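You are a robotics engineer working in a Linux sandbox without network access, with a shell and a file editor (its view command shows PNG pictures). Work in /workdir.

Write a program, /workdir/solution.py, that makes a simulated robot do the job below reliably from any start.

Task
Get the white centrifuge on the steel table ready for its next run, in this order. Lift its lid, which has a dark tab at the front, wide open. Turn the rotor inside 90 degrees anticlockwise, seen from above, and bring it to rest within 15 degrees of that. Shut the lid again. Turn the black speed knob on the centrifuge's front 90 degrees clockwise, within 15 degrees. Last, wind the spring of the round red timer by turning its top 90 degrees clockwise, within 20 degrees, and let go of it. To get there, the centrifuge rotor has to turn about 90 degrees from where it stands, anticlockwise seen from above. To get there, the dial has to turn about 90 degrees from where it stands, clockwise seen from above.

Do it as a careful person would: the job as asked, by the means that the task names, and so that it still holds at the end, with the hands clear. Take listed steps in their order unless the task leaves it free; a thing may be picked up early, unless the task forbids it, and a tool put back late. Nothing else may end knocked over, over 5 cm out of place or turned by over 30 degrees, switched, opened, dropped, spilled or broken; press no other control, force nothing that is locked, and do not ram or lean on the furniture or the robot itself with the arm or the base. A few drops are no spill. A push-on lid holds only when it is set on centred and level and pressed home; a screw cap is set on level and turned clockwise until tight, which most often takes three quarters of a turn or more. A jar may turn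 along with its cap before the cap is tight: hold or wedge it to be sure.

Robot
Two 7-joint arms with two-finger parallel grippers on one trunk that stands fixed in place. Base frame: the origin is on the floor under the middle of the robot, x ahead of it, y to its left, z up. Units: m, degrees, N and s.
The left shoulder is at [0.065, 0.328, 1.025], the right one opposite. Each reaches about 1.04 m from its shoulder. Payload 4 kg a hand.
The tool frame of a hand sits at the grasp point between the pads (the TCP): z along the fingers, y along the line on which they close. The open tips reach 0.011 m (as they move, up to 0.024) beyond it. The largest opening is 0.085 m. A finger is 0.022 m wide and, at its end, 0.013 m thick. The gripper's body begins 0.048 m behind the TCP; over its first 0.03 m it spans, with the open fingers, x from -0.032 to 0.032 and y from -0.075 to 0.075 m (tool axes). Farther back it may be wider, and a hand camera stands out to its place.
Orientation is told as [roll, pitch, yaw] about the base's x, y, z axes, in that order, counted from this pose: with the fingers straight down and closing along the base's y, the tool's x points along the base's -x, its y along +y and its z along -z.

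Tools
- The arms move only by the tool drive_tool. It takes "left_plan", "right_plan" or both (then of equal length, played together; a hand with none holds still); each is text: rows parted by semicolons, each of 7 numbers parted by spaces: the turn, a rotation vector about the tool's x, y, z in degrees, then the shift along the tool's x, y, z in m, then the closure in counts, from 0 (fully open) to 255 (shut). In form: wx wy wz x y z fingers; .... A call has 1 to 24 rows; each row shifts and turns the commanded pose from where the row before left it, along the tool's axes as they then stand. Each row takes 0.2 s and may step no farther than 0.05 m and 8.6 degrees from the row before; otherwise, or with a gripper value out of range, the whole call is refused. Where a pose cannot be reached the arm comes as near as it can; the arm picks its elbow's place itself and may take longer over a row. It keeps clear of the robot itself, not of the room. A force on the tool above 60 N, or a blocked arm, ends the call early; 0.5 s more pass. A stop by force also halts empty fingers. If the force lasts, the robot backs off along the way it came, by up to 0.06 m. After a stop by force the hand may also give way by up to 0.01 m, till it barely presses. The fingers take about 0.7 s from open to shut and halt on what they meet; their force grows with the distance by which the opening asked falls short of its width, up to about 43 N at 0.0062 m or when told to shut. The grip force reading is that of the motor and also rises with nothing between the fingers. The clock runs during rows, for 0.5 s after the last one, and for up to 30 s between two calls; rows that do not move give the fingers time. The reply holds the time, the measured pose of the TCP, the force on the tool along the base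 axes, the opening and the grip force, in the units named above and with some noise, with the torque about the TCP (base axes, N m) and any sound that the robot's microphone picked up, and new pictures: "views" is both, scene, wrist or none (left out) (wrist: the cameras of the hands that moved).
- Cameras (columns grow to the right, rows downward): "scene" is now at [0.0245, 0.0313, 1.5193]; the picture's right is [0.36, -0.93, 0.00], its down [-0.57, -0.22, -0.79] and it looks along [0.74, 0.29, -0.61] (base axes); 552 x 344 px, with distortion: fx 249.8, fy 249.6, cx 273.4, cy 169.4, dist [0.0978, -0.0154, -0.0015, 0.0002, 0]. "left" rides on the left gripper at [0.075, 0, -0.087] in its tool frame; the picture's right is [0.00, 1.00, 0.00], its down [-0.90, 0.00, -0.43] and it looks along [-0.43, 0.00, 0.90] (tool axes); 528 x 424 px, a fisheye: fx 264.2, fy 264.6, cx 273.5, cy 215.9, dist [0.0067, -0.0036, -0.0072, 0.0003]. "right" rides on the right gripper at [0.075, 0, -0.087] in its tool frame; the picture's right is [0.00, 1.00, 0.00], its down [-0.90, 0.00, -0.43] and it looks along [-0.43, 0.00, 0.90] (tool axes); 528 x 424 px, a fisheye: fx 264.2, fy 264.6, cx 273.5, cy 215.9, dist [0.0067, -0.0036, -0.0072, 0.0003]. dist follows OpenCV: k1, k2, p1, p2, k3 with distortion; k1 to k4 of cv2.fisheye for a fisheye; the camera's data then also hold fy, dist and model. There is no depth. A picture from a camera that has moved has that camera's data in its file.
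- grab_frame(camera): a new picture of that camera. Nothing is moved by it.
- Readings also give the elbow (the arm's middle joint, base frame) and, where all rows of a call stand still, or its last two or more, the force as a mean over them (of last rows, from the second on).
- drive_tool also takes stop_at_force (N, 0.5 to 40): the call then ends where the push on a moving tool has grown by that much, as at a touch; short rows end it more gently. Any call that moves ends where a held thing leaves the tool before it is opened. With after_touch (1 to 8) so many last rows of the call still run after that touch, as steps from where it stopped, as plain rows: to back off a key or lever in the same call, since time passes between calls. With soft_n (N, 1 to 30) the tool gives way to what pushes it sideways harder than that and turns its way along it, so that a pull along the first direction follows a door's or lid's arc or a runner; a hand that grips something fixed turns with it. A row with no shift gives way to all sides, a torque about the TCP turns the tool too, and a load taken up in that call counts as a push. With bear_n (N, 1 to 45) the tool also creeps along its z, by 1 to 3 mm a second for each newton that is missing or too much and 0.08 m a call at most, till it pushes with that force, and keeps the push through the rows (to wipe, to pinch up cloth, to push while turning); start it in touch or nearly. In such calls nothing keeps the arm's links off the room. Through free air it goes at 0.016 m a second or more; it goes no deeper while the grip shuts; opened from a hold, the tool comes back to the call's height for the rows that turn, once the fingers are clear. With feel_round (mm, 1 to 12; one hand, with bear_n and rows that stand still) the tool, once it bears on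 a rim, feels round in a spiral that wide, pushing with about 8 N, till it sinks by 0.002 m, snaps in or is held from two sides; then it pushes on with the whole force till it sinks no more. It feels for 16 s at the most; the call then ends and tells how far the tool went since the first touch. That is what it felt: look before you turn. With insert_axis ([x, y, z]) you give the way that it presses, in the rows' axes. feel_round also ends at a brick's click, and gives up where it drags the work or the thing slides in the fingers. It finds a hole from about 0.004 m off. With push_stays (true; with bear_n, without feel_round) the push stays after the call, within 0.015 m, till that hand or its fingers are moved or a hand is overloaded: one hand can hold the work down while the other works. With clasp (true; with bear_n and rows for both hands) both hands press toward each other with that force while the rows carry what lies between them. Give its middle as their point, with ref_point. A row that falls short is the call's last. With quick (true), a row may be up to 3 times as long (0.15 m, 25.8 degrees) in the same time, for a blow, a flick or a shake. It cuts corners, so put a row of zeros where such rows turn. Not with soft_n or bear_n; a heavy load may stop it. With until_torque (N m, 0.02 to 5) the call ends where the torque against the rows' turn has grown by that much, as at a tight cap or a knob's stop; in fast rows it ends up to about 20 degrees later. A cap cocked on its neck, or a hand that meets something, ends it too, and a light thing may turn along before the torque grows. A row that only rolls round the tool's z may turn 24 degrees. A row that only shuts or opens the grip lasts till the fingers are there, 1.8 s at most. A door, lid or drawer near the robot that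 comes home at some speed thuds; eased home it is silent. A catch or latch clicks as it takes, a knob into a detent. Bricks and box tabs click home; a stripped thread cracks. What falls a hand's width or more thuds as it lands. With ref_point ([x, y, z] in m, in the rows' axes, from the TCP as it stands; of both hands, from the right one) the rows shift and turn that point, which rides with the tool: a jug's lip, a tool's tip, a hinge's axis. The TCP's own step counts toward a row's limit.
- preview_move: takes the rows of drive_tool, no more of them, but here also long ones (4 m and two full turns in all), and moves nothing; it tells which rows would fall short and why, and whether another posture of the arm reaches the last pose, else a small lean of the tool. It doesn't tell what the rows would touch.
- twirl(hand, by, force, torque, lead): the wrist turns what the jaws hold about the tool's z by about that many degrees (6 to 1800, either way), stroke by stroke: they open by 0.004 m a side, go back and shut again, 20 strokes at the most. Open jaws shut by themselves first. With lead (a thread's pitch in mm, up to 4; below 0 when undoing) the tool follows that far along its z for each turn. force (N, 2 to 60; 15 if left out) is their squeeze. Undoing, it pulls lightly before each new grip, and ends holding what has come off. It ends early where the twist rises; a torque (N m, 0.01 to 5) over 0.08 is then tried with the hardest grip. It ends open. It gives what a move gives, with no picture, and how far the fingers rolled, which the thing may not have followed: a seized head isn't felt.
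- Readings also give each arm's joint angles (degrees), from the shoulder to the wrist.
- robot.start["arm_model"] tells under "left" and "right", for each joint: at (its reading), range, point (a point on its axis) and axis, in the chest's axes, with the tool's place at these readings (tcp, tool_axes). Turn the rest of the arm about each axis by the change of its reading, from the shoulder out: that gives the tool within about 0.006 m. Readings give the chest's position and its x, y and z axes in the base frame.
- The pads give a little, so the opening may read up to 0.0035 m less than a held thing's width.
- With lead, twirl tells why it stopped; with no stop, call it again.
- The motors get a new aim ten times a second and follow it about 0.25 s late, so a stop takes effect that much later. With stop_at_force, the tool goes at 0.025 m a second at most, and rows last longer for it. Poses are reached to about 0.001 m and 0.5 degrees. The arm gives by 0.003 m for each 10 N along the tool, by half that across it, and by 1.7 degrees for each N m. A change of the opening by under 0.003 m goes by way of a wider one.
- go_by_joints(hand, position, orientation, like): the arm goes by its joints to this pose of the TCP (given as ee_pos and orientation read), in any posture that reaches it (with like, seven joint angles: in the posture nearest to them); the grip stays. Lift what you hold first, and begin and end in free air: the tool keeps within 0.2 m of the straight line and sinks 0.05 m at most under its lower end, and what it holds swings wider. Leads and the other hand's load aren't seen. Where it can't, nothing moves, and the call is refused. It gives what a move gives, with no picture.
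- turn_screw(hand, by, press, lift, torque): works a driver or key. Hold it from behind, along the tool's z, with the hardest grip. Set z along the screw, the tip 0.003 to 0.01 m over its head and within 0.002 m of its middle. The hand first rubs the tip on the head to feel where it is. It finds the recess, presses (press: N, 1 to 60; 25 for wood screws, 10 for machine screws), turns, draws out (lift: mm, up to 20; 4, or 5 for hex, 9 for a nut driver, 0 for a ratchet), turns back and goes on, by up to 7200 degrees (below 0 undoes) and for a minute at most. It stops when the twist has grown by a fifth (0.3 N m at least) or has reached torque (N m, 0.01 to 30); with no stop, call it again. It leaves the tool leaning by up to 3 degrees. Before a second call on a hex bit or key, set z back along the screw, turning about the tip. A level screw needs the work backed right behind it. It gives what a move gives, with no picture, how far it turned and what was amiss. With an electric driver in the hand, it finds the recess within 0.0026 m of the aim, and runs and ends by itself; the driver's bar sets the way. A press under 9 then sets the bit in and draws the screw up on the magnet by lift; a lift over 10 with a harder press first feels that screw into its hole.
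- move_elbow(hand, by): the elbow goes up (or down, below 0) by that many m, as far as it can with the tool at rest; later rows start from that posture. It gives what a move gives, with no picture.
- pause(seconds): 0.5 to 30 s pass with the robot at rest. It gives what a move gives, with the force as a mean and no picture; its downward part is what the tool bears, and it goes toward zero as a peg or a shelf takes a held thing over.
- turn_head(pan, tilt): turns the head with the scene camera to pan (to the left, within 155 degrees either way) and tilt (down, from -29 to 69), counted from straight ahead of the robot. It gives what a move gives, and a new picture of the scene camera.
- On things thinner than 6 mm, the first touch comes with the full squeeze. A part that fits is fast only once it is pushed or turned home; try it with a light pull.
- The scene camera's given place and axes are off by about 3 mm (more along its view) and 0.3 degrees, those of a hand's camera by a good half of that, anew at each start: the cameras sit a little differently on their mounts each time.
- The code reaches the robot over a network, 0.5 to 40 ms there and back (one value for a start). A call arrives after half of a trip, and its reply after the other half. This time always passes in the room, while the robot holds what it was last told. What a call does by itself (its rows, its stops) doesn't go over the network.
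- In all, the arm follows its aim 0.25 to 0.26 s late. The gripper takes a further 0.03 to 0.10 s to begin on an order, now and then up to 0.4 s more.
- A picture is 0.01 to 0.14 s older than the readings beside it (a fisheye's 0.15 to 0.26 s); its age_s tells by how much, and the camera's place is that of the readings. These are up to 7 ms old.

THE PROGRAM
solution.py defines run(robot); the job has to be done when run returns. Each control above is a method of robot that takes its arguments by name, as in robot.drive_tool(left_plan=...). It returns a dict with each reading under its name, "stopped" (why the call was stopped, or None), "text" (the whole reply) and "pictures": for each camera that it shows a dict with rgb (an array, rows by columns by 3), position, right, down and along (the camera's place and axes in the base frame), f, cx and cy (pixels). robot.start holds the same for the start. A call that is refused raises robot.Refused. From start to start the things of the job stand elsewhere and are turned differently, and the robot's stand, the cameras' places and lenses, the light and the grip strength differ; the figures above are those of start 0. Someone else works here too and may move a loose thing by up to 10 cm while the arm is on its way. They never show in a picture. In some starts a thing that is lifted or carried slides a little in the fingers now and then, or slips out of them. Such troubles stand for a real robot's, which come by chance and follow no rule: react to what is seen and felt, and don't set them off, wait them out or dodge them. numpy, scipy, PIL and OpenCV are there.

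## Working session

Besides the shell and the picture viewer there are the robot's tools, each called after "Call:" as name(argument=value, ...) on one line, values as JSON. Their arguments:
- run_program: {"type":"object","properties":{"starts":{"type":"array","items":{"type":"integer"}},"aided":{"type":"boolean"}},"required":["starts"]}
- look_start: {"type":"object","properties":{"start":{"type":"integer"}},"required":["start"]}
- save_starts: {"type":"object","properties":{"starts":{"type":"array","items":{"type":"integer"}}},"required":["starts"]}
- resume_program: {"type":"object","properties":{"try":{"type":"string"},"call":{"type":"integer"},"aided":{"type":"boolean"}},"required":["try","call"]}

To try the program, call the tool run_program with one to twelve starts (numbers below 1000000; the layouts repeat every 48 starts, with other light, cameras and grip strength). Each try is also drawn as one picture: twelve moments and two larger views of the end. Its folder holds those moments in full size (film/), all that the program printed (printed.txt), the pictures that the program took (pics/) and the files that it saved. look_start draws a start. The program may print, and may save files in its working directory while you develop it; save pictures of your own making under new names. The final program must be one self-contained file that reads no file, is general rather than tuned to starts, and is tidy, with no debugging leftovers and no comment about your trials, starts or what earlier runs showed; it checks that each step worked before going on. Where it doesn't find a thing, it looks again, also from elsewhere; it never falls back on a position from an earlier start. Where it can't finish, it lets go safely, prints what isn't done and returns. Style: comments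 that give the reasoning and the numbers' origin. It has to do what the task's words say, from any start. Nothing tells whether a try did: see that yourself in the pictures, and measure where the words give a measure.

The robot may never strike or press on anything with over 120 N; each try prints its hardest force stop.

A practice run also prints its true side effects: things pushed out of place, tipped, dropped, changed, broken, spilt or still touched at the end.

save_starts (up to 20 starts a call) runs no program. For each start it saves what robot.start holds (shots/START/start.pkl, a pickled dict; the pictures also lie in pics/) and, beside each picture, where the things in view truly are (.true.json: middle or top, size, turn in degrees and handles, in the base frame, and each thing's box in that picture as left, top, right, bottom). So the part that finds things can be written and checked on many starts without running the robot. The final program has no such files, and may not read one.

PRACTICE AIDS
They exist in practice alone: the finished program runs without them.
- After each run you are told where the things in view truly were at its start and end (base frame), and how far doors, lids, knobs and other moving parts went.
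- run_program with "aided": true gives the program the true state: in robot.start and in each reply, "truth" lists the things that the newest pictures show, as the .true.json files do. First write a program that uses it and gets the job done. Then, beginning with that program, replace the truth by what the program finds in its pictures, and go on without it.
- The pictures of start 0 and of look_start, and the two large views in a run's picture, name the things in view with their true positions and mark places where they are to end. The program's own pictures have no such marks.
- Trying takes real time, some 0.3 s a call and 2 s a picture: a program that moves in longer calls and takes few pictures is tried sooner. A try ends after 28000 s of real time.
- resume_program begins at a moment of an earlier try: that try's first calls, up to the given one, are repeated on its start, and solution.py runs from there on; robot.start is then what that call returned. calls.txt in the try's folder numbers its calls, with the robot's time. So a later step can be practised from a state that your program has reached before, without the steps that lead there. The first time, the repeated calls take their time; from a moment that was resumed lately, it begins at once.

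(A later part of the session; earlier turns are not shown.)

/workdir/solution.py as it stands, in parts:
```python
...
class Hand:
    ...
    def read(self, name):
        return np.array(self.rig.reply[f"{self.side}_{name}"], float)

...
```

Call:
run_program(starts=[337,340,343,345,347,348,355,358,363,365,366,369])

```text
start 337: the program ran to its end; ended at 351 s after 180 calls; force stops 0; side effects: none; picture: runs/045_start337/film.png
truly, at the start (base frame, m): centrifuge lid middle [0.707, 0.141, 1.076], turned to -0.0 degrees (shut 0.0, open 100.0); centrifuge speed knob middle [0.623, 0.015, 0.932], turned to 0.0 degrees (shut 0.0, open 270.0); dial middle [0.789, -0.175, 0.948], turned to 0.0 degrees (shut 0.0, open 355.0); centrifuge middle [0.709, 0.143, 0.98], turned -45.0 degrees
truly, at the end (base frame, m): centrifuge lid middle [0.707, 0.141, 1.076], turned to -0.0 degrees (shut 0.0, open 100.0); centrifuge speed knob middle [0.623, 0.015, 0.932], turned to 89.7 degrees (shut 0.0, open 270.0); dial middle [0.792, -0.176, 0.948], turned to 88.5 degrees (shut 0.0, open 355.0)
truly, parts that move: centrifuge lid turns from 0 (shut) to 100 (open) degrees: -0 at the start, -0 to 100 on the way, -0 at the end; centrifuge speed knob turns from 0 (shut) to 270 (open) degrees: 0 at the start, 0 to 89.7 on the way, 89.7 at the end; dial turns from 0 (shut) to 355 (open) degrees: 0 at the start, 0 to 90.4 on the way, 88.5 at the end; centrifuge power button slides from 0 (shut) to 2 (open) mm: -0 at the start, -0 to -0 on the way, -0 at the end; centrifuge rotor turns from 0 (shut) to 180 (open) degrees: 0 at the start, 0 to 90 on the way, 90 at the end; lab balance side door slides from 0 (shut) to 108 (open) mm: 0 at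 the start, 0 to 0 on the way, 0 at the end; lab balance tare button slides from 0 (shut) to 2 (open) mm: -0 at the start, -0 to -0 on the way, -0 at the end
Done: rotor 90 degrees anticlockwise, speed knob 90 and timer 93 degrees clockwise, lid shut.

start 340: the program ran to its end; ended at 375 s after 210 calls; force stops 0; side effects: none; picture: runs/045_start340/film.png
truly, at the start (base frame, m): centrifuge lid middle [0.549, -0.35, 1.076], turned to -0.0 degrees (shut 0.0, open 100.0); centrifuge speed knob middle [0.401, -0.38, 0.932], turned to 0.0 degrees (shut 0.0, open 270.0); dial middle [0.338, -0.32, 0.948], turned to 0.0 degrees (shut 0.0, open 355.0); lab timer middle [0.338, -0.32, 0.917], turned -69.0 degrees; centrifuge power button middle [0.407, -0.434, 0.926], slid to -0.0 (shut 0.0, open 0.002); centrifuge middle [0.552, -0.35, 0.98], turned -90.0 degrees
truly, at the end (base frame, m): centrifuge lid middle [0.549, -0.35, 1.076], turned to -0.0 degrees (shut 0.0, open 100.0); centrifuge speed knob middle [0.401, -0.38, 0.932], turned to 90.3 degrees (shut 0.0, open 270.0); dial middle [0.334, -0.329, 0.948], turned to 87.8 degrees (shut 0.0, open 355.0); centrifuge power button middle [0.407, -0.434, 0.926], slid to -0.0 (shut 0.0, open 0.002); lab timer middle [0.334, -0.329, 0.917], turned -73.0 degrees; centrifuge middle [0.552, -0.35, 0.98], turned -90.0 degrees; lab balance tare button middle [0.451, -0.96, 0.961], slid to -0.0 (shut 0.0, open 0.002); balance pan middle [0.571, -0.9, 0.993], turned -90.0 degrees
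truly, parts that move: centrifuge lid turns from 0 (shut) to 100 (open) degrees: -0 at the start, -0 to 100 on the way, -0 at the end; centrifuge speed knob turns from 0 (shut) to 270 (open) degrees: 0 at the start, 0 to 90.5 on the way, 90.3 at the end; dial turns from 0 (shut) to 355 (open) degrees: 0 at the start, 0 to 90.3 on the way, 87.8 at the end; centrifuge power button slides from 0 (shut) to 2 (open) mm: -0 at the start, -0 to -0 on the way, -0 at the end; centrifuge rotor turns from 0 (shut) to 180 (open) degrees: -0 at the start, -0.1 to 89.9 on the way, 89.9 at the end; lab balance tare button slides from 0 (shut) to 2 (open) mm: -0 at the start, -0 to -0 on the way, -0 at the end
Done: rotor 90 degrees anticlockwise, speed knob 89 and timer 94 degrees clockwise, lid shut.

start 343: the program ran to its end; ended at 310 s after 170 calls; force stops 0; side effects: none; picture: runs/045_start343/film.png
truly, at the start (base frame, m): centrifuge lid middle [0.599, -0.4, 1.076], turned to -0.0 degrees (shut 0.0, open 100.0); centrifuge speed knob middle [0.451, -0.43, 0.932], turned to 0.0 degrees (shut 0.0, open 270.0); dial middle [0.579, -0.656, 0.948], turned to 0.0 degrees (shut 0.0, open 355.0); centrifuge power button middle [0.457, -0.484, 0.926], slid to -0.0 (shut 0.0, open 0.002); centrifuge middle [0.602, -0.4, 0.98], turned -90.0 degrees; lab timer middle [0.579, -0.656, 0.917], turned 55.0 degrees
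truly, at the end (base frame, m): centrifuge lid middle [0.599, -0.4, 1.076], turned to -0.0 degrees (shut 0.0, open 100.0); centrifuge speed knob middle [0.451, -0.43, 0.932], turned to 90.3 degrees (shut 0.0, open 270.0); dial middle [0.58, -0.656, 0.948], turned to 91.6 degrees (shut 0.0, open 355.0); centrifuge power button middle [0.457, -0.484, 0.926], slid to -0.0 (shut 0.0, open 0.002); centrifuge middle [0.602, -0.4, 0.98], turned -90.0 degrees; lab timer middle [0.58, -0.656, 0.917], turned 57.0 degrees
truly, parts that move: centrifuge lid turns from 0 (shut) to 100 (open) degrees: -0 at the start, -0 to 100 on the way, -0 at the end; centrifuge speed knob turns from 0 (shut) to 270 (open) degrees: 0 at the start, 0 to 91.5 on the way, 90.3 at the end; dial turns from 0 (shut) to 355 (open) degrees: 0 at the start, 0 to 93.6 on the way, 91.6 at the end; centrifuge power button slides from 0 (shut) to 2 (open) mm: -0 at the start, -0 to -0 on the way, -0 at the end; centrifuge rotor turns from 0 (shut) to 180 (open) degrees: 0 at the start, 0 to 90.7 on the way, 90.7 at the end; lab balance side door slides from 0 (shut) to 108 (open) mm: 0 at the start, 0 to 0 on the way, 0 at the end
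Done: rotor 91 degrees anticlockwise, speed knob 90 and timer 94 degrees clockwise, lid shut.

start 345: the program ran to its end; ended at 327 s after 174 calls; force stops 0; side effects: none; picture: runs/045_start345/film.png
truly, at the start (base frame, m): centrifuge lid middle [0.649, -0.4, 1.076], turned to -0.0 degrees (shut 0.0, open 100.0); centrifuge speed knob middle [0.501, -0.43, 0.932], turned to 0.0 degrees (shut 0.0, open 270.0); centrifuge middle [0.652, -0.4, 0.98], turned -90.0 degrees
truly, at the end (base frame, m): centrifuge lid middle [0.649, -0.4, 1.076], turned to -0.0 degrees (shut 0.0, open 100.0); centrifuge speed knob middle [0.501, -0.43, 0.932], turned to 89.8 degrees (shut 0.0, open 270.0); centrifuge power button middle [0.507, -0.484, 0.926], slid to -0.0 (shut 0.0, open 0.002); centrifuge middle [0.652, -0.4, 0.98], turned -90.0 degrees
truly, parts that move: centrifuge lid turns from 0 (shut) to 100 (open) degrees: -0 at the start, -0 to 100 on the way, -0 at the end; centrifuge speed knob turns from 0 (shut) to 270 (open) degrees: 0 at the start, 0 to 89.8 on the way, 89.8 at the end; centrifuge power button slides from 0 (shut) to 2 (open) mm: -0 at the start, -0 to -0 on the way, -0 at the end; dial turns from 0 (shut) to 355 (open) degrees: 0 at the start, 0 to 88.2 on the way, 86.7 at the end; centrifuge rotor turns from 0 (shut) to 180 (open) degrees: -0 at the start, -0 to 91 on the way, 91 at the end; lab balance side door slides from 0 (shut) to 108 (open) mm: 0 at the start, 0 to 0 on the way, 0 at the end
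Done: rotor 91 degrees anticlockwise, speed knob 91 and timer 95 degrees clockwise, lid shut.

start 347: the program ran to its end; ended at 327 s after 179 calls; force stops 0; side effects: none; picture: runs/045_start347/film.png
truly, at the start (base frame, m): centrifuge lid middle [0.599, -0.4, 1.076], turned to -0.0 degrees (shut 0.0, open 100.0); centrifuge speed knob middle [0.451, -0.43, 0.932], turned to 0.0 degrees (shut 0.0, open 270.0); dial middle [0.428, -0.717, 0.948], turned to 0.0 degrees (shut 0.0, open 355.0); centrifuge power button middle [0.457, -0.484, 0.926], slid to -0.0 (shut 0.0, open 0.002); centrifuge middle [0.602, -0.4, 0.98], turned -90.0 degrees; lab timer middle [0.428, -0.717, 0.917], turned -134.0 degrees
truly, at the end (base frame, m): centrifuge lid middle [0.599, -0.4, 1.076], turned to -0.0 degrees (shut 0.0, open 100.0); centrifuge speed knob middle [0.451, -0.43, 0.932], turned to 90.6 degrees (shut 0.0, open 270.0); dial middle [0.434, -0.723, 0.948], turned to 88.5 degrees (shut 0.0, open 355.0); centrifuge power button middle [0.457, -0.484, 0.926], slid to -0.0 (shut 0.0, open 0.002); centrifuge middle [0.602, -0.4, 0.98], turned -90.0 degrees; lab timer middle [0.434, -0.723, 0.917], turned -138.0 degrees
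truly, parts that move: centrifuge lid turns from 0 (shut) to 100 (open) degrees: -0 at the start, -0 to 100 on the way, -0 at the end; centrifuge speed knob turns from 0 (shut) to 270 (open) degrees: 0 at the start, 0 to 90.9 on the way, 90.6 at the end; dial turns from 0 (shut) to 355 (open) degrees: 0 at the start, 0 to 90.6 on the way, 88.5 at the end; centrifuge power button slides from 0 (shut) to 2 (open) mm: -0 at the start, -0 to -0 on the way, -0 at the end; centrifuge rotor turns from 0 (shut) to 180 (open) degrees: -0 at the start, -0 to 90.5 on the way, 90.5 at the end; lab balance side door slides from 0 (shut) to 108 (open) mm: 0 at the start, 0 to 0 on the way, 0 at the end; lab balance tare button slides from 0 (shut) to 2 (open) mm: -0 at the start, -0 to -0 on the way, -0 at the end
Done: rotor 90 degrees anticlockwise, speed knob 90 and timer 94 degrees clockwise, lid shut.

start 348: the program ran to its end; ended at 319 s after 173 calls; force stops 0; side effects: none; picture: runs/045_start348/film.png
truly, at the start (base frame, m): centrifuge lid middle [0.707, 0.141, 1.076], turned to -0.0 degrees (shut 0.0, open 100.0); centrifuge speed knob middle [0.623, 0.015, 0.932], turned to 0.0 degrees (shut 0.0, open 270.0); dial middle [0.655, -0.121, 0.948], turned to 0.0 degrees (shut 0.0, open 355.0); lab timer middle [0.655, -0.121, 0.917], turned 149.0 degrees; centrifuge middle [0.709, 0.143, 0.98], turned -45.0 degrees
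truly, at the end (base frame, m): centrifuge lid middle [0.707, 0.141, 1.076], turned to -0.0 degrees (shut 0.0, open 100.0); centrifuge speed knob middle [0.623, 0.015, 0.932], turned to 89.4 degrees (shut 0.0, open 270.0); dial middle [0.658, -0.122, 0.948], turned to 91.2 degrees (shut 0.0, open 355.0); centrifuge middle [0.709, 0.143, 0.98], turned -45.0 degrees
truly, parts that move: centrifuge lid turns from 0 (shut) to 100 (open) degrees: -0 at the start, -0 to 100 on the way, -0 at the end; centrifuge speed knob turns from 0 (shut) to 270 (open) degrees: 0 at the start, 0 to 89.4 on the way, 89.4 at the end; dial turns from 0 (shut) to 355 (open) degrees: 0 at the start, 0 to 92.3 on the way, 91.2 at the end; centrifuge power button slides from 0 (shut) to 2 (open) mm: -0 at the start, -0 to -0 on the way, -0 at the end; centrifuge rotor turns from 0 (shut) to 180 (open) degrees: 0 at the start, 0 to 90 on the way, 90 at the end
Done: rotor 90 degrees anticlockwise, speed knob 90 and timer 93 degrees clockwise, lid shut.

start 355: the program ran to its end; ended at 295 s after 176 calls; force stops 0; side effects: none; picture: runs/045_start355/film.png
truly, at the start (base frame, m): centrifuge lid middle [0.45, 0.599, 1.076], turned to -0.0 degrees (shut 0.0, open 100.0); centrifuge speed knob middle [0.48, 0.451, 0.932], turned to 0.0 degrees (shut 0.0, open 270.0); dial middle [0.684, 0.359, 0.948], turned to 0.0 degrees (shut 0.0, open 355.0); centrifuge middle [0.45, 0.602, 0.98], turned 0.0 degrees; centrifuge plug middle [0.35, 0.938, 1.1], turned 0.0 degrees; centrifuge cord middle [0.376, 0.87, 0.943]
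truly, at the end (base frame, m): centrifuge lid middle [0.45, 0.599, 1.076], turned to -0.0 degrees (shut 0.0, open 100.0); centrifuge speed knob middle [0.48, 0.451, 0.932], turned to 90.0 degrees (shut 0.0, open 270.0); dial middle [0.695, 0.354, 0.948], turned to 90.6 degrees (shut 0.0, open 355.0); centrifuge middle [0.45, 0.602, 0.98], turned 0.0 degrees; centrifuge plug middle [0.35, 0.938, 1.1], turned 0.0 degrees; centrifuge cord middle [0.376, 0.87, 0.943]
truly, parts that move: centrifuge lid turns from 0 (shut) to 100 (open) degrees: -0 at the start, -0 to 100 on the way, -0 at the end; centrifuge speed knob turns from 0 (shut) to 270 (open) degrees: 0 at the start, 0 to 90 on the way, 90 at the end; dial turns from 0 (shut) to 355 (open) degrees: 0 at the start, 0 to 92.8 on the way, 90.6 at the end; centrifuge power button slides from 0 (shut) to 2 (open) mm: -0 at the start, -0 to -0 on the way, -0 at the end; centrifuge rotor turns from 0 (shut) to 180 (open) degrees: 0 at the start, 0 to 89.7 on the way, 89.7 at the end
Done: rotor 90 degrees anticlockwise, speed knob 88 and timer 93 degrees clockwise, lid shut.

start 358: the program ran to its end; ended at 318 s after 168 calls; force stops 0; side effects: none; picture: runs/045_start358/film.png
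truly, at the start (base frame, m): centrifuge lid middle [0.599, 0.0, 1.076], turned to -0.0 degrees (shut 0.0, open 100.0); centrifuge speed knob middle [0.451, -0.03, 0.932], turned to 0.0 degrees (shut 0.0, open 270.0); dial middle [0.409, -0.178, 0.948], turned to 0.0 degrees (shut 0.0, open 355.0); lab timer middle [0.409, -0.178, 0.917], turned 64.0 degrees; centrifuge power button middle [0.457, -0.084, 0.926], slid to -0.0 (shut 0.0, open 0.002); lab balance tare button middle [0.501, -0.61, 0.961], slid to -0.0 (shut 0.0, open 0.002); lab balance side door middle [0.62, -0.651, 1.092], slid to 0.0 (shut 0.0, open 0.108); centrifuge middle [0.602, 0.0, 0.98], turned -90.0 degrees
truly, at the end (base frame, m): centrifuge lid middle [0.599, 0.0, 1.076], turned to -0.0 degrees (shut 0.0, open 100.0); centrifuge speed knob middle [0.451, -0.03, 0.932], turned to 89.4 degrees (shut 0.0, open 270.0); dial middle [0.409, -0.186, 0.948], turned to 89.3 degrees (shut 0.0, open 355.0); bottle cap middle [0.4, -0.77, 1.069], turned -90.0 degrees; waste bottle middle [0.4, -0.77, 0.988], turned -90.0 degrees; lab balance tare button middle [0.501, -0.61, 0.961], slid to -0.0 (shut 0.0, open 0.002); centrifuge middle [0.602, 0.0, 0.98], turned -90.0 degrees
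truly, parts that move: centrifuge lid turns from 0 (shut) to 100 (open) degrees: -0 at the start, -0 to 100 on the way, -0 at the end; centrifuge speed knob turns from 0 (shut) to 270 (open) degrees: 0 at the start, 0 to 89.4 on the way, 89.4 at the end; dial turns from 0 (shut) to 355 (open) degrees: 0 at the start, 0 to 91.4 on the way, 89.3 at the end; centrifuge power button slides from 0 (shut) to 2 (open) mm: -0 at the start, -0 to -0 on the way, -0 at the end; lab balance tare button slides from 0 (shut) to 2 (open) mm: -0 at the start, -0 to -0 on the way, -0 at the end; lab balance side door slides from 0 (shut) to 108 (open) mm: 0 at the start, 0 to 0 on the way, 0 at the end; centrifuge rotor turns from 0 (shut) to 180 (open) degrees: -0 at the start, -0 to 89.6 on the way, 89.5 at the end
Done: rotor 90 degrees anticlockwise, speed knob 90 and timer 94 degrees clockwise, lid shut.

start 363: the program ran to its end; ended at 323 s after 169 calls; force stops 0; side effects: none; picture: runs/045_start363/film.png
truly, at the start (base frame, m): centrifuge lid middle [0.649, 0.15, 1.076], turned to -0.0 degrees (shut 0.0, open 100.0); centrifuge speed knob middle [0.501, 0.12, 0.932], turned to 0.0 degrees (shut 0.0, open 270.0); dial middle [0.799, -0.108, 0.948], turned to 0.0 degrees (shut 0.0, open 355.0); lab balance tare button middle [0.551, -0.46, 0.961], slid to -0.0 (shut 0.0, open 0.002); bottle cap middle [0.45, -0.62, 1.069], turned -90.0 degrees; balance pan middle [0.671, -0.4, 0.993], turned -90.0 degrees; waste bottle middle [0.45, -0.62, 0.988], turned -90.0 degrees; lab balance side door middle [0.67, -0.501, 1.092], slid to 0.0 (shut 0.0, open 0.108); centrifuge power button middle [0.507, 0.066, 0.926], slid to -0.0 (shut 0.0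, open 0.002); centrifuge middle [0.652, 0.15, 0.98], turned -90.0 degrees
truly, at the end (base frame, m): centrifuge lid middle [0.649, 0.15, 1.076], turned to -0.0 degrees (shut 0.0, open 100.0); centrifuge speed knob middle [0.501, 0.12, 0.932], turned to 89.8 degrees (shut 0.0, open 270.0); dial middle [0.802, -0.111, 0.948], turned to 87.9 degrees (shut 0.0, open 355.0); lab balance tare button middle [0.551, -0.46, 0.961], slid to -0.0 (shut 0.0, open 0.002); bottle cap middle [0.45, -0.62, 1.069], turned -90.0 degrees; balance pan middle [0.671, -0.4, 0.993], turned -90.0 degrees; waste bottle middle [0.45, -0.62, 0.988], turned -90.0 degrees; lab balance side door middle [0.67, -0.501, 1.092], slid to 0.0 (shut 0.0, open 0.108)
truly, parts that move: centrifuge lid turns from 0 (shut) to 100 (open) degrees: -0 at the start, -0 to 100 on the way, -0 at the end; centrifuge speed knob turns from 0 (shut) to 270 (open) degrees: 0 at the start, 0 to 89.8 on the way, 89.8 at the end; dial turns from 0 (shut) to 355 (open) degrees: 0 at the start, 0 to 89.6 on the way, 87.9 at the end; lab balance tare button slides from 0 (shut) to 2 (open) mm: -0 at the start, -0 to -0 on the way, -0 at the end; lab balance side door slides from 0 (shut) to 108 (open) mm: 0 at the start, 0 to 0 on the way, 0 at the end; centrifuge power button slides from 0 (shut) to 2 (open) mm: -0 at the start, -0 to -0 on the way, -0 at the end; centrifuge rotor turns from 0 (shut) to 180 (open) degrees: 0 at the start, 0 to 90.5 on the way, 90.5 at the end
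Done: rotor 90 degrees anticlockwise, speed knob 88 and timer 94 degrees clockwise, lid shut.

start 365: the program ran to its end; ended at 332 s after 174 calls; force stops 0; side effects: none; picture: runs/045_start365/film.png
truly, at the start (base frame, m): centrifuge lid middle [0.699, 0.1, 1.076], turned to -0.0 degrees (shut 0.0, open 100.0); centrifuge speed knob middle [0.551, 0.07, 0.932], turned to 0.0 degrees (shut 0.0, open 270.0); dial middle [0.855, -0.11, 0.948], turned to 0.0 degrees (shut 0.0, open 355.0); bottle cap middle [0.5, -0.67, 1.069], turned -90.0 degrees; balance pan middle [0.721, -0.45, 0.993], turned -90.0 degrees; waste bottle middle [0.5, -0.67, 0.988], turned -90.0 degrees; lab balance side door middle [0.72, -0.551, 1.092], slid to 0.0 (shut 0.0, open 0.108); centrifuge power button middle [0.557, 0.016, 0.926], slid to -0.0 (shut 0.0, open 0.002); centrifuge middle [0.702, 0.1, 0.98], turned -90.0 degrees
truly, at the end (base frame, m): centrifuge lid middle [0.699, 0.1, 1.076], turned to -0.0 degrees (shut 0.0, open 100.0); centrifuge speed knob middle [0.551, 0.07, 0.932], turned to 89.8 degrees (shut 0.0, open 270.0); dial middle [0.859, -0.113, 0.948], turned to 87.0 degrees (shut 0.0, open 355.0); bottle cap middle [0.5, -0.67, 1.069], turned -90.0 degrees; balance pan middle [0.721, -0.45, 0.993], turned -90.0 degrees; waste bottle middle [0.5, -0.67, 0.988], turned -90.0 degrees; lab balance side door middle [0.72, -0.551, 1.092], slid to 0.0 (shut 0.0, open 0.108); centrifuge power button middle [0.557, 0.016, 0.926], slid to -0.0 (shut 0.0, open 0.002)
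truly, parts that move: centrifuge lid turns from 0 (shut) to 100 (open) degrees: -0 at the start, -0 to 100 on the way, -0 at the end; centrifuge speed knob turns from 0 (shut) to 270 (open) degrees: 0 at the start, 0 to 89.8 on the way, 89.8 at the end; dial turns from 0 (shut) to 355 (open) degrees: 0 at the start, 0 to 89.2 on the way, 87 at the end; lab balance side door slides from 0 (shut) to 108 (open) mm: 0 at the start, 0 to 0 on the way, 0 at the end; centrifuge power button slides from 0 (shut) to 2 (open) mm: -0 at the start, -0 to -0 on the way, -0 at the end; lab balance tare button slides from 0 (shut) to 2 (open) mm: -0 at the start, -0 to -0 on the way, -0 at the end; centrifuge rotor turns from 0 (shut) to 180 (open) degrees: 0 at the start, -0.2 to 90 on the way, 90 at the end; stirrer plate heat dial turns from 270 (shut) to 0 (open) degrees: 270 at the start, 270 to 270 on the way, 270 at the end
Done: rotor 90 degrees anticlockwise, speed knob 90 and timer 95 degrees clockwise, lid shut.

start 366: the program ran to its end; ended at 321 s after 176 calls; force stops 0; side effects: none; picture: runs/045_start366/film.png
truly, at the start (base frame, m): centrifuge lid middle [0.599, 0.3, 1.076], turned to -0.0 degrees (shut 0.0, open 100.0); centrifuge speed knob middle [0.451, 0.27, 0.932], turned to 0.0 degrees (shut 0.0, open 270.0); dial middle [0.64, 0.112, 0.948], turned to 0.0 degrees (shut 0.0, open 355.0); bottle cap middle [0.4, -0.47, 1.069], turned -90.0 degrees; waste bottle middle [0.4, -0.47, 0.988], turned -90.0 degrees; lab balance tare button middle [0.501, -0.31, 0.961], slid to -0.0 (shut 0.0, open 0.002); lab balance side door middle [0.62, -0.351, 1.092], slid to 0.0 (shut 0.0, open 0.108); centrifuge power button middle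 [0.457, 0.216, 0.926], slid to -0.0 (shut 0.0, open 0.002); centrifuge middle [0.602, 0.3, 0.98], turned -90.0 degrees; balance pan middle [0.621, -0.25, 0.993], turned -90.0 degrees; stirrer plate heat dial middle [0.463, -0.605, 0.95], turned to 270.0 degrees (shut 270.0, open 0.0); lab timer middle [0.64, 0.112, 0.917], turned -169.0 degrees; stirrer plate stir dial middle [0.463, -0.695, 0.95], turned to 0.0 degrees (shut 0.0, open 180.0); stirrer plate middle [0.605, -0.65, 0.95], turned -90.0 degrees
truly, at the end (base frame, m): centrifuge lid middle [0.599, 0.3, 1.076], turned to -0.0 degrees (shut 0.0, open 100.0); centrifuge speed knob middle [0.451, 0.27, 0.932], turned to 90.3 degrees (shut 0.0, open 270.0); dial middle [0.649, 0.11, 0.948], turned to 88.2 degrees (shut 0.0, open 355.0); bottle cap middle [0.4, -0.47, 1.069], turned -90.0 degrees; waste bottle middle [0.4, -0.47, 0.988], turned -90.0 degrees; lab balance tare button middle [0.501, -0.31, 0.961], slid to -0.0 (shut 0.0, open 0.002); lab balance side door middle [0.62, -0.351, 1.092], slid to 0.0 (shut 0.0, open 0.108); balance pan middle [0.621, -0.25, 0.993], turned -90.0 degrees; stirrer plate heat dial middle [0.463, -0.605, 0.95], turned to 270.0 degrees (shut 270.0, open 0.0); stirrer plate stir dial middle [0.463, -0.695, 0.95], turned to 0.0 degrees (shut 0.0, open 180.0); stirrer plate middle [0.605, -0.65, 0.95], turned -90.0 degrees
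truly, parts that move: centrifuge lid turns from 0 (shut) to 100 (open) degrees: -0 at the start, -0 to 100 on the way, -0 at the end; centrifuge speed knob turns from 0 (shut) to 270 (open) degrees: 0 at the start, 0 to 91.4 on the way, 90.3 at the end; dial turns from 0 (shut) to 355 (open) degrees: 0 at the start, 0 to 90.4 on the way, 88.2 at the end; lab balance tare button slides from 0 (shut) to 2 (open) mm: -0 at the start, -0 to -0 on the way, -0 at the end; lab balance side door slides from 0 (shut) to 108 (open) mm: 0 at the start, 0 to 0 on the way, 0 at the end; centrifuge power button slides from 0 (shut) to 2 (open) mm: -0 at the start, -0 to -0 on the way, -0 at the end; stirrer plate heat dial turns from 270 (shut) to 0 (open) degrees: 270 at the start, 270 to 270 on the way, 270 at the end; stirrer plate stir dial turns from 0 (shut) to 180 (open) degrees: 0 at the start, 0 to 0 on the way, 0 at the end
Done: rotor 90 degrees anticlockwise, speed knob 90 and timer 95 degrees clockwise, lid shut.

start 369: the program ran to its end; ended at 343 s after 189 calls; force stops 0; side effects: none; picture: runs/045_start369/film.png
truly, at the start (base frame, m): centrifuge lid middle [0.649, -0.4, 1.076], turned to -0.0 degrees (shut 0.0, open 100.0); centrifuge speed knob middle [0.501, -0.43, 0.932], turned to 0.0 degrees (shut 0.0, open 270.0); dial middle [0.65, -0.671, 0.948], turned to 0.0 degrees (shut 0.0, open 355.0); centrifuge middle [0.652, -0.4, 0.98], turned -90.0 degrees
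truly, at the end (base frame, m): centrifuge lid middle [0.649, -0.4, 1.076], turned to -0.0 degrees (shut 0.0, open 100.0); centrifuge speed knob middle [0.501, -0.43, 0.932], turned to 90.4 degrees (shut 0.0, open 270.0); dial middle [0.649, -0.664, 0.948], turned to 87.5 degrees (shut 0.0, open 355.0); centrifuge power button middle [0.507, -0.484, 0.926], slid to -0.0 (shut 0.0, open 0.002); centrifuge middle [0.652, -0.4, 0.98], turned -90.0 degrees
truly, parts that move: centrifuge lid turns from 0 (shut) to 100 (open) degrees: -0 at the start, -0 to 100 on the way, -0 at the end; centrifuge speed knob turns from 0 (shut) to 270 (open) degrees: 0 at the start, 0 to 90.4 on the way, 90.4 at the end; dial turns from 0 (shut) to 355 (open) degrees: 0 at the start, 0 to 90.1 on the way, 87.5 at the end; centrifuge power button slides from 0 (shut) to 2 (open) mm: -0 at the start, -0 to -0 on the way, -0 at the end; centrifuge rotor turns from 0 (shut) to 180 (open) degrees: -0 at the start, -0 to 90.6 on the way, 90.6 at the end; lab balance side door slides from 0 (shut) to 108 (open) mm: 0 at the start, 0 to 0 on the way, 0 at the end
Done: rotor 91 degrees anticlockwise, speed knob 90 and timer 93 degrees clockwise, lid shut.
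```

```bash
cd /workdir/dev; python3 sum.py 045; python3 arc.py | grep ^045
```

```text
337
     1N tabL 3N rotorL(22,180,1) 4N 22/22,22/22,23/23,22/22 edgeL 3N knobL(47,8,-1) 4N 30/30,30/30,30/29 timerR(45,220,1) 10N 31/32,31/31,30/30
    dq11
340  1N tabR 2N rotorR(12,340,-1) 6N 23/23,22/22,23/23,22/22 edgeL 2N timerL(38,140,1) 11N 31/32,31/33,30/31 knobL(58,24,-1) 4N 30/32,30/30,29/28
343  1N tabR 2N rotorR(12,200,-1) 6N 22/23,22/23,22/22,22/23 edgeR 2N knobR(62,-24,-1) 6N 30/28,31/29,31/31 timerR(45,200,1) 11N 31/31,32/31,32/32
345  1N tabR 1N rotorR(22,200,-1) 4N 22/23,22/23,22/23,21/22 edgeR 3N knobR(62,-24,-1) 5N 30/32,30/29,30/33 timerR(38,180,1) 10N 31/32,31/33,30/32
347
     1N tabR 1N rotorR(12,200,-1) 7N 22/22,22/22,22/23,22/23 edgeR 2N knobR(62,-24,-1) 4N 30/30,30/30,30/29 timerR(45,200,1) 10N 31/33,31/32,30/31
    REFUSED go_by_joints it found no way there; nothing moved
348  2N tabL 2N rotorL(22,180,1) 3N 23/23,22/23,22/22,23/23 edgeL 2N knobL(53,16,-1) 5N 30/31,30/30,30/30 timerL(38,180,1) 11N 31/31,31/31,31/30
355
     1N tabL 2N rotorL(12,160,1) 6N 22/23,22/23,22/22,22/22 edgeL 3N knobL(47,0,-1) 5N 30/31,30/28,31/27 timerL(38,220,1) 11N 31/31,21/21,21/23,22/23
    dq15
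358  1N tabR 1N rotorR(22,340,1) 4N 22/22,22/22,23/23,23/23 edgeL 2N knobL(53,0,-1) 6N 30/32,30/26,32/32 timerL(45,160,1) 10N 31/33,31/32,31/31
363  1N tabL 2N rotorL(22,200,1) 4N 22/22,22/23,22/22,23/23 edgeL 3N knobL(58,-16,-1) 4N 30/30,30/30,30/26 timerR(45,180,1) 10N 31/32,31/32,31/31
365  1N tabL 1N rotorL(22,260,-1) 6N 23/23,22/22,22/22,23/23 edgeL 4N knobL(47,-8,-1) 4N 30/32,29/29,30/30 timerR(38,200,1) 11N 32/33,31/32,30/31
366  1N tabL 1N rotorL(12,200,1) 6N 22/23,22/23,22/22,22/23 edgeL 2N knobR(47,-8,-1) 4N 30/33,29/28,30/31 timerR(30,240,1) 11N 31/31?,31/33,31/32
369  2N tabR 2N rotorR(22,200,-1) 4N 22/22,22/23,22/22,23/24 edgeR 2N knobR(58,-16,-1) 4N 30/31,30/31,29/28 timerR(45,180,1) 11N 31/31,31/30,16/14,17/15
045_start337 1 l gap 0.08 lift 0.99 [-15, 8, 2, 111, 46, -42, -50] [47, 29, -13, 108, -77, -72, 133] elbow [0.17 0.17 1.4 ] wrist [ 0.2  -0.03  1.17]
045_start340 4 l gap 0.06 lift 0.46 [-6, 54, -80, 75, -28, -11, -111] [62, 42, -32, 90, -60, -65, -35] elbow [0.16 0.1  1.36] wrist [ 0.06 -0.12  1.16]
045_start343 7 r gap 0.14 lift 0.52 [40, 45, 10, 51, 71, 87, 85] [57, -29, 48, 124, 42, 36, 60] elbow [ 0.07 -0.33  1.45] wrist [ 0.33 -0.15  1.4 ]
045_start345 9 r gap 0.12 lift 0.98 [36, 52, 7, 47, 73, 85, -101] [25, -8, 22, 120, 40, 30, -140] elbow [ 0.16 -0.26  1.43] wrist [ 0.42 -0.1   1.4 ]
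045_start347 11 r gap 0.14 lift 0.97 [35, 51, 2, 55, 103, 94, 93] [29, -16, 20, 125, 46, 36, 33] elbow [ 0.12 -0.3   1.44] wrist [ 0.32 -0.12  1.28]
045_start348 12 l gap 0.08 lift 1.00 [-8, 8, 10, 112, 45, -43, -51] [58, 36, -2, 91, -95, -78, 143] elbow [0.17 0.11 1.37] wrist [ 0.24 -0.14  1.18]
045_start355 19 l gap 0.09 lift 0.22 [12, -46, 49, 109, 30, 25, 2] [-25, -1, -40, 119, 60, 58, -14] elbow [-0.11  0.25  1.4 ] wrist [0.19 0.34 1.39]
045_start358 22 l gap 0.04 lift 0.49 [-45, 53, -78, 75, -45, 30, -96] [-76, -17, -131, 109, -118, -42, -12] elbow [0.01 0.2  1.42] wrist [ 0.19 -0.    1.25]
045_start363 27 l gap 0.04 lift 0.80 [-37, 53, -33, 58, -85, 70, -87] [-69, -17, -72, 115, -49, 32, -46] elbow [-0.07  0.19  1.4 ] wrist [0.24 0.24 1.36]
045_start365 29 l gap 0.16 lift 0.98 [-23, 52, -9, 57, 88, -73, -80] [-1, 5, -19, 113, 133, -17, -34] elbow [-0.    0.33  1.44] wrist [0.29 0.28 1.34]
045_start366 30 l gap 0.09 lift 0.97 [-41, 55, -11, 47, -96, 92, -98] [-42, -8, -11, 125, -62, 56, 8] elbow [-0.01  0.26  1.43] wrist [0.2  0.47 1.34]
045_start369 33 r gap 0.10 lift 0.62 [43, 53, 26, 48, 59, 78, -98] [71, -26, 61, 117, 44, 36, -120] elbow [ 0.11 -0.26  1.44] wrist [ 0.39 -0.12  1.39]
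```

View /workdir/runs/045_start340/film.png

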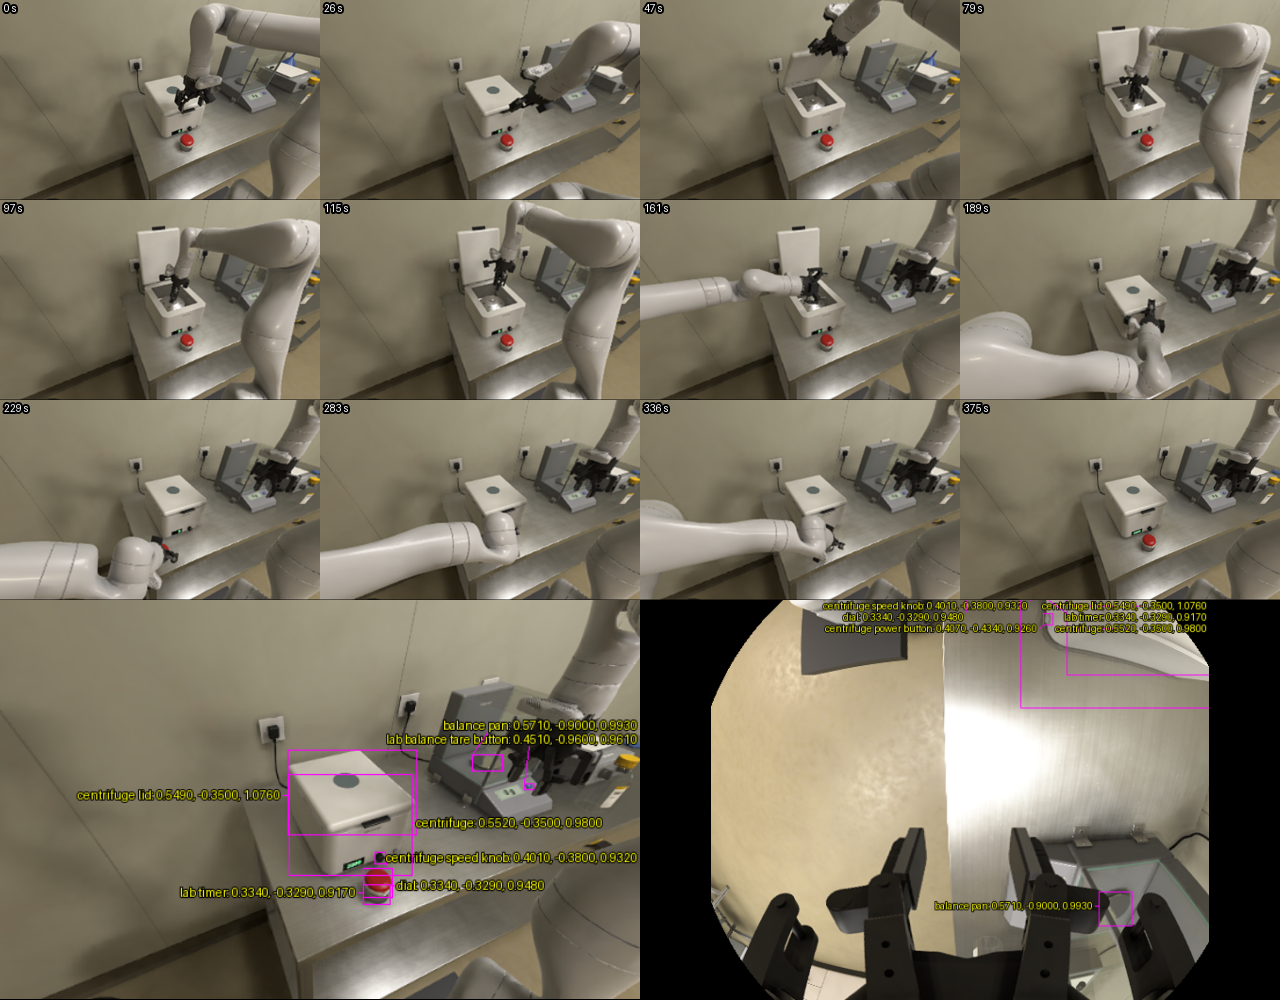

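```bash
cd /workdir/dev; cat p[0-9]*_*.py > ../solution.py; python3 lint.py ../solution.py; python3 -c "import ast;ast.parse(open('/workdir/solution.py').read())"; grep -n -E 'open\(|pickle|truth|log\(' ../solution.py; wc -l ../solution.py; md5sum ../solution.py; head -30 ../solution.py
```

```text
unused def run 1408
unused arg lean cost
unused arg side cost
unused arg lean cost
644:        self.dark = blank - np.log(rgb.mean(axis=2) + 12)
1431 ../solution.py
9e08884510be43b5c58eb41d7268f05f  ../solution.py
"""Get the centrifuge ready for its next run and wind the timer.

The steps, in their order:
  1. Lift the lid by its tab till it leans back on its stop.
  2. Turn the rotor 90 degrees anticlockwise, by the nut on its hub.
  3. Ease the lid shut.
  4. Turn the speed knob 90 degrees clockwise. If the timer leaves no room for the hand there, it is
     slid aside first and back afterwards.
  5. Wind the timer 90 degrees clockwise and let go of it.

The centrifuge and the timer are found in the pictures, by fitting the outlines of their dark and red
parts. Each step offers many holds, and a model of the arms picks the hand, hold and posture that have
room. The lid is looked at after each swing, and a round part after each stroke, to measure how far it
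has really gone. After trouble the hands let go, the robot looks round, and the step is taken up again.

Units are m, degrees, N and s; only joint vectors are in radians. A pose is a 4 x 4 matrix.
"""
import contextlib
import functools
import itertools
import warnings

import cv2
import numpy as np
from scipy import ndimage
from scipy.spatial.transform import Rotation

X, Y, Z = np.eye(3)
```

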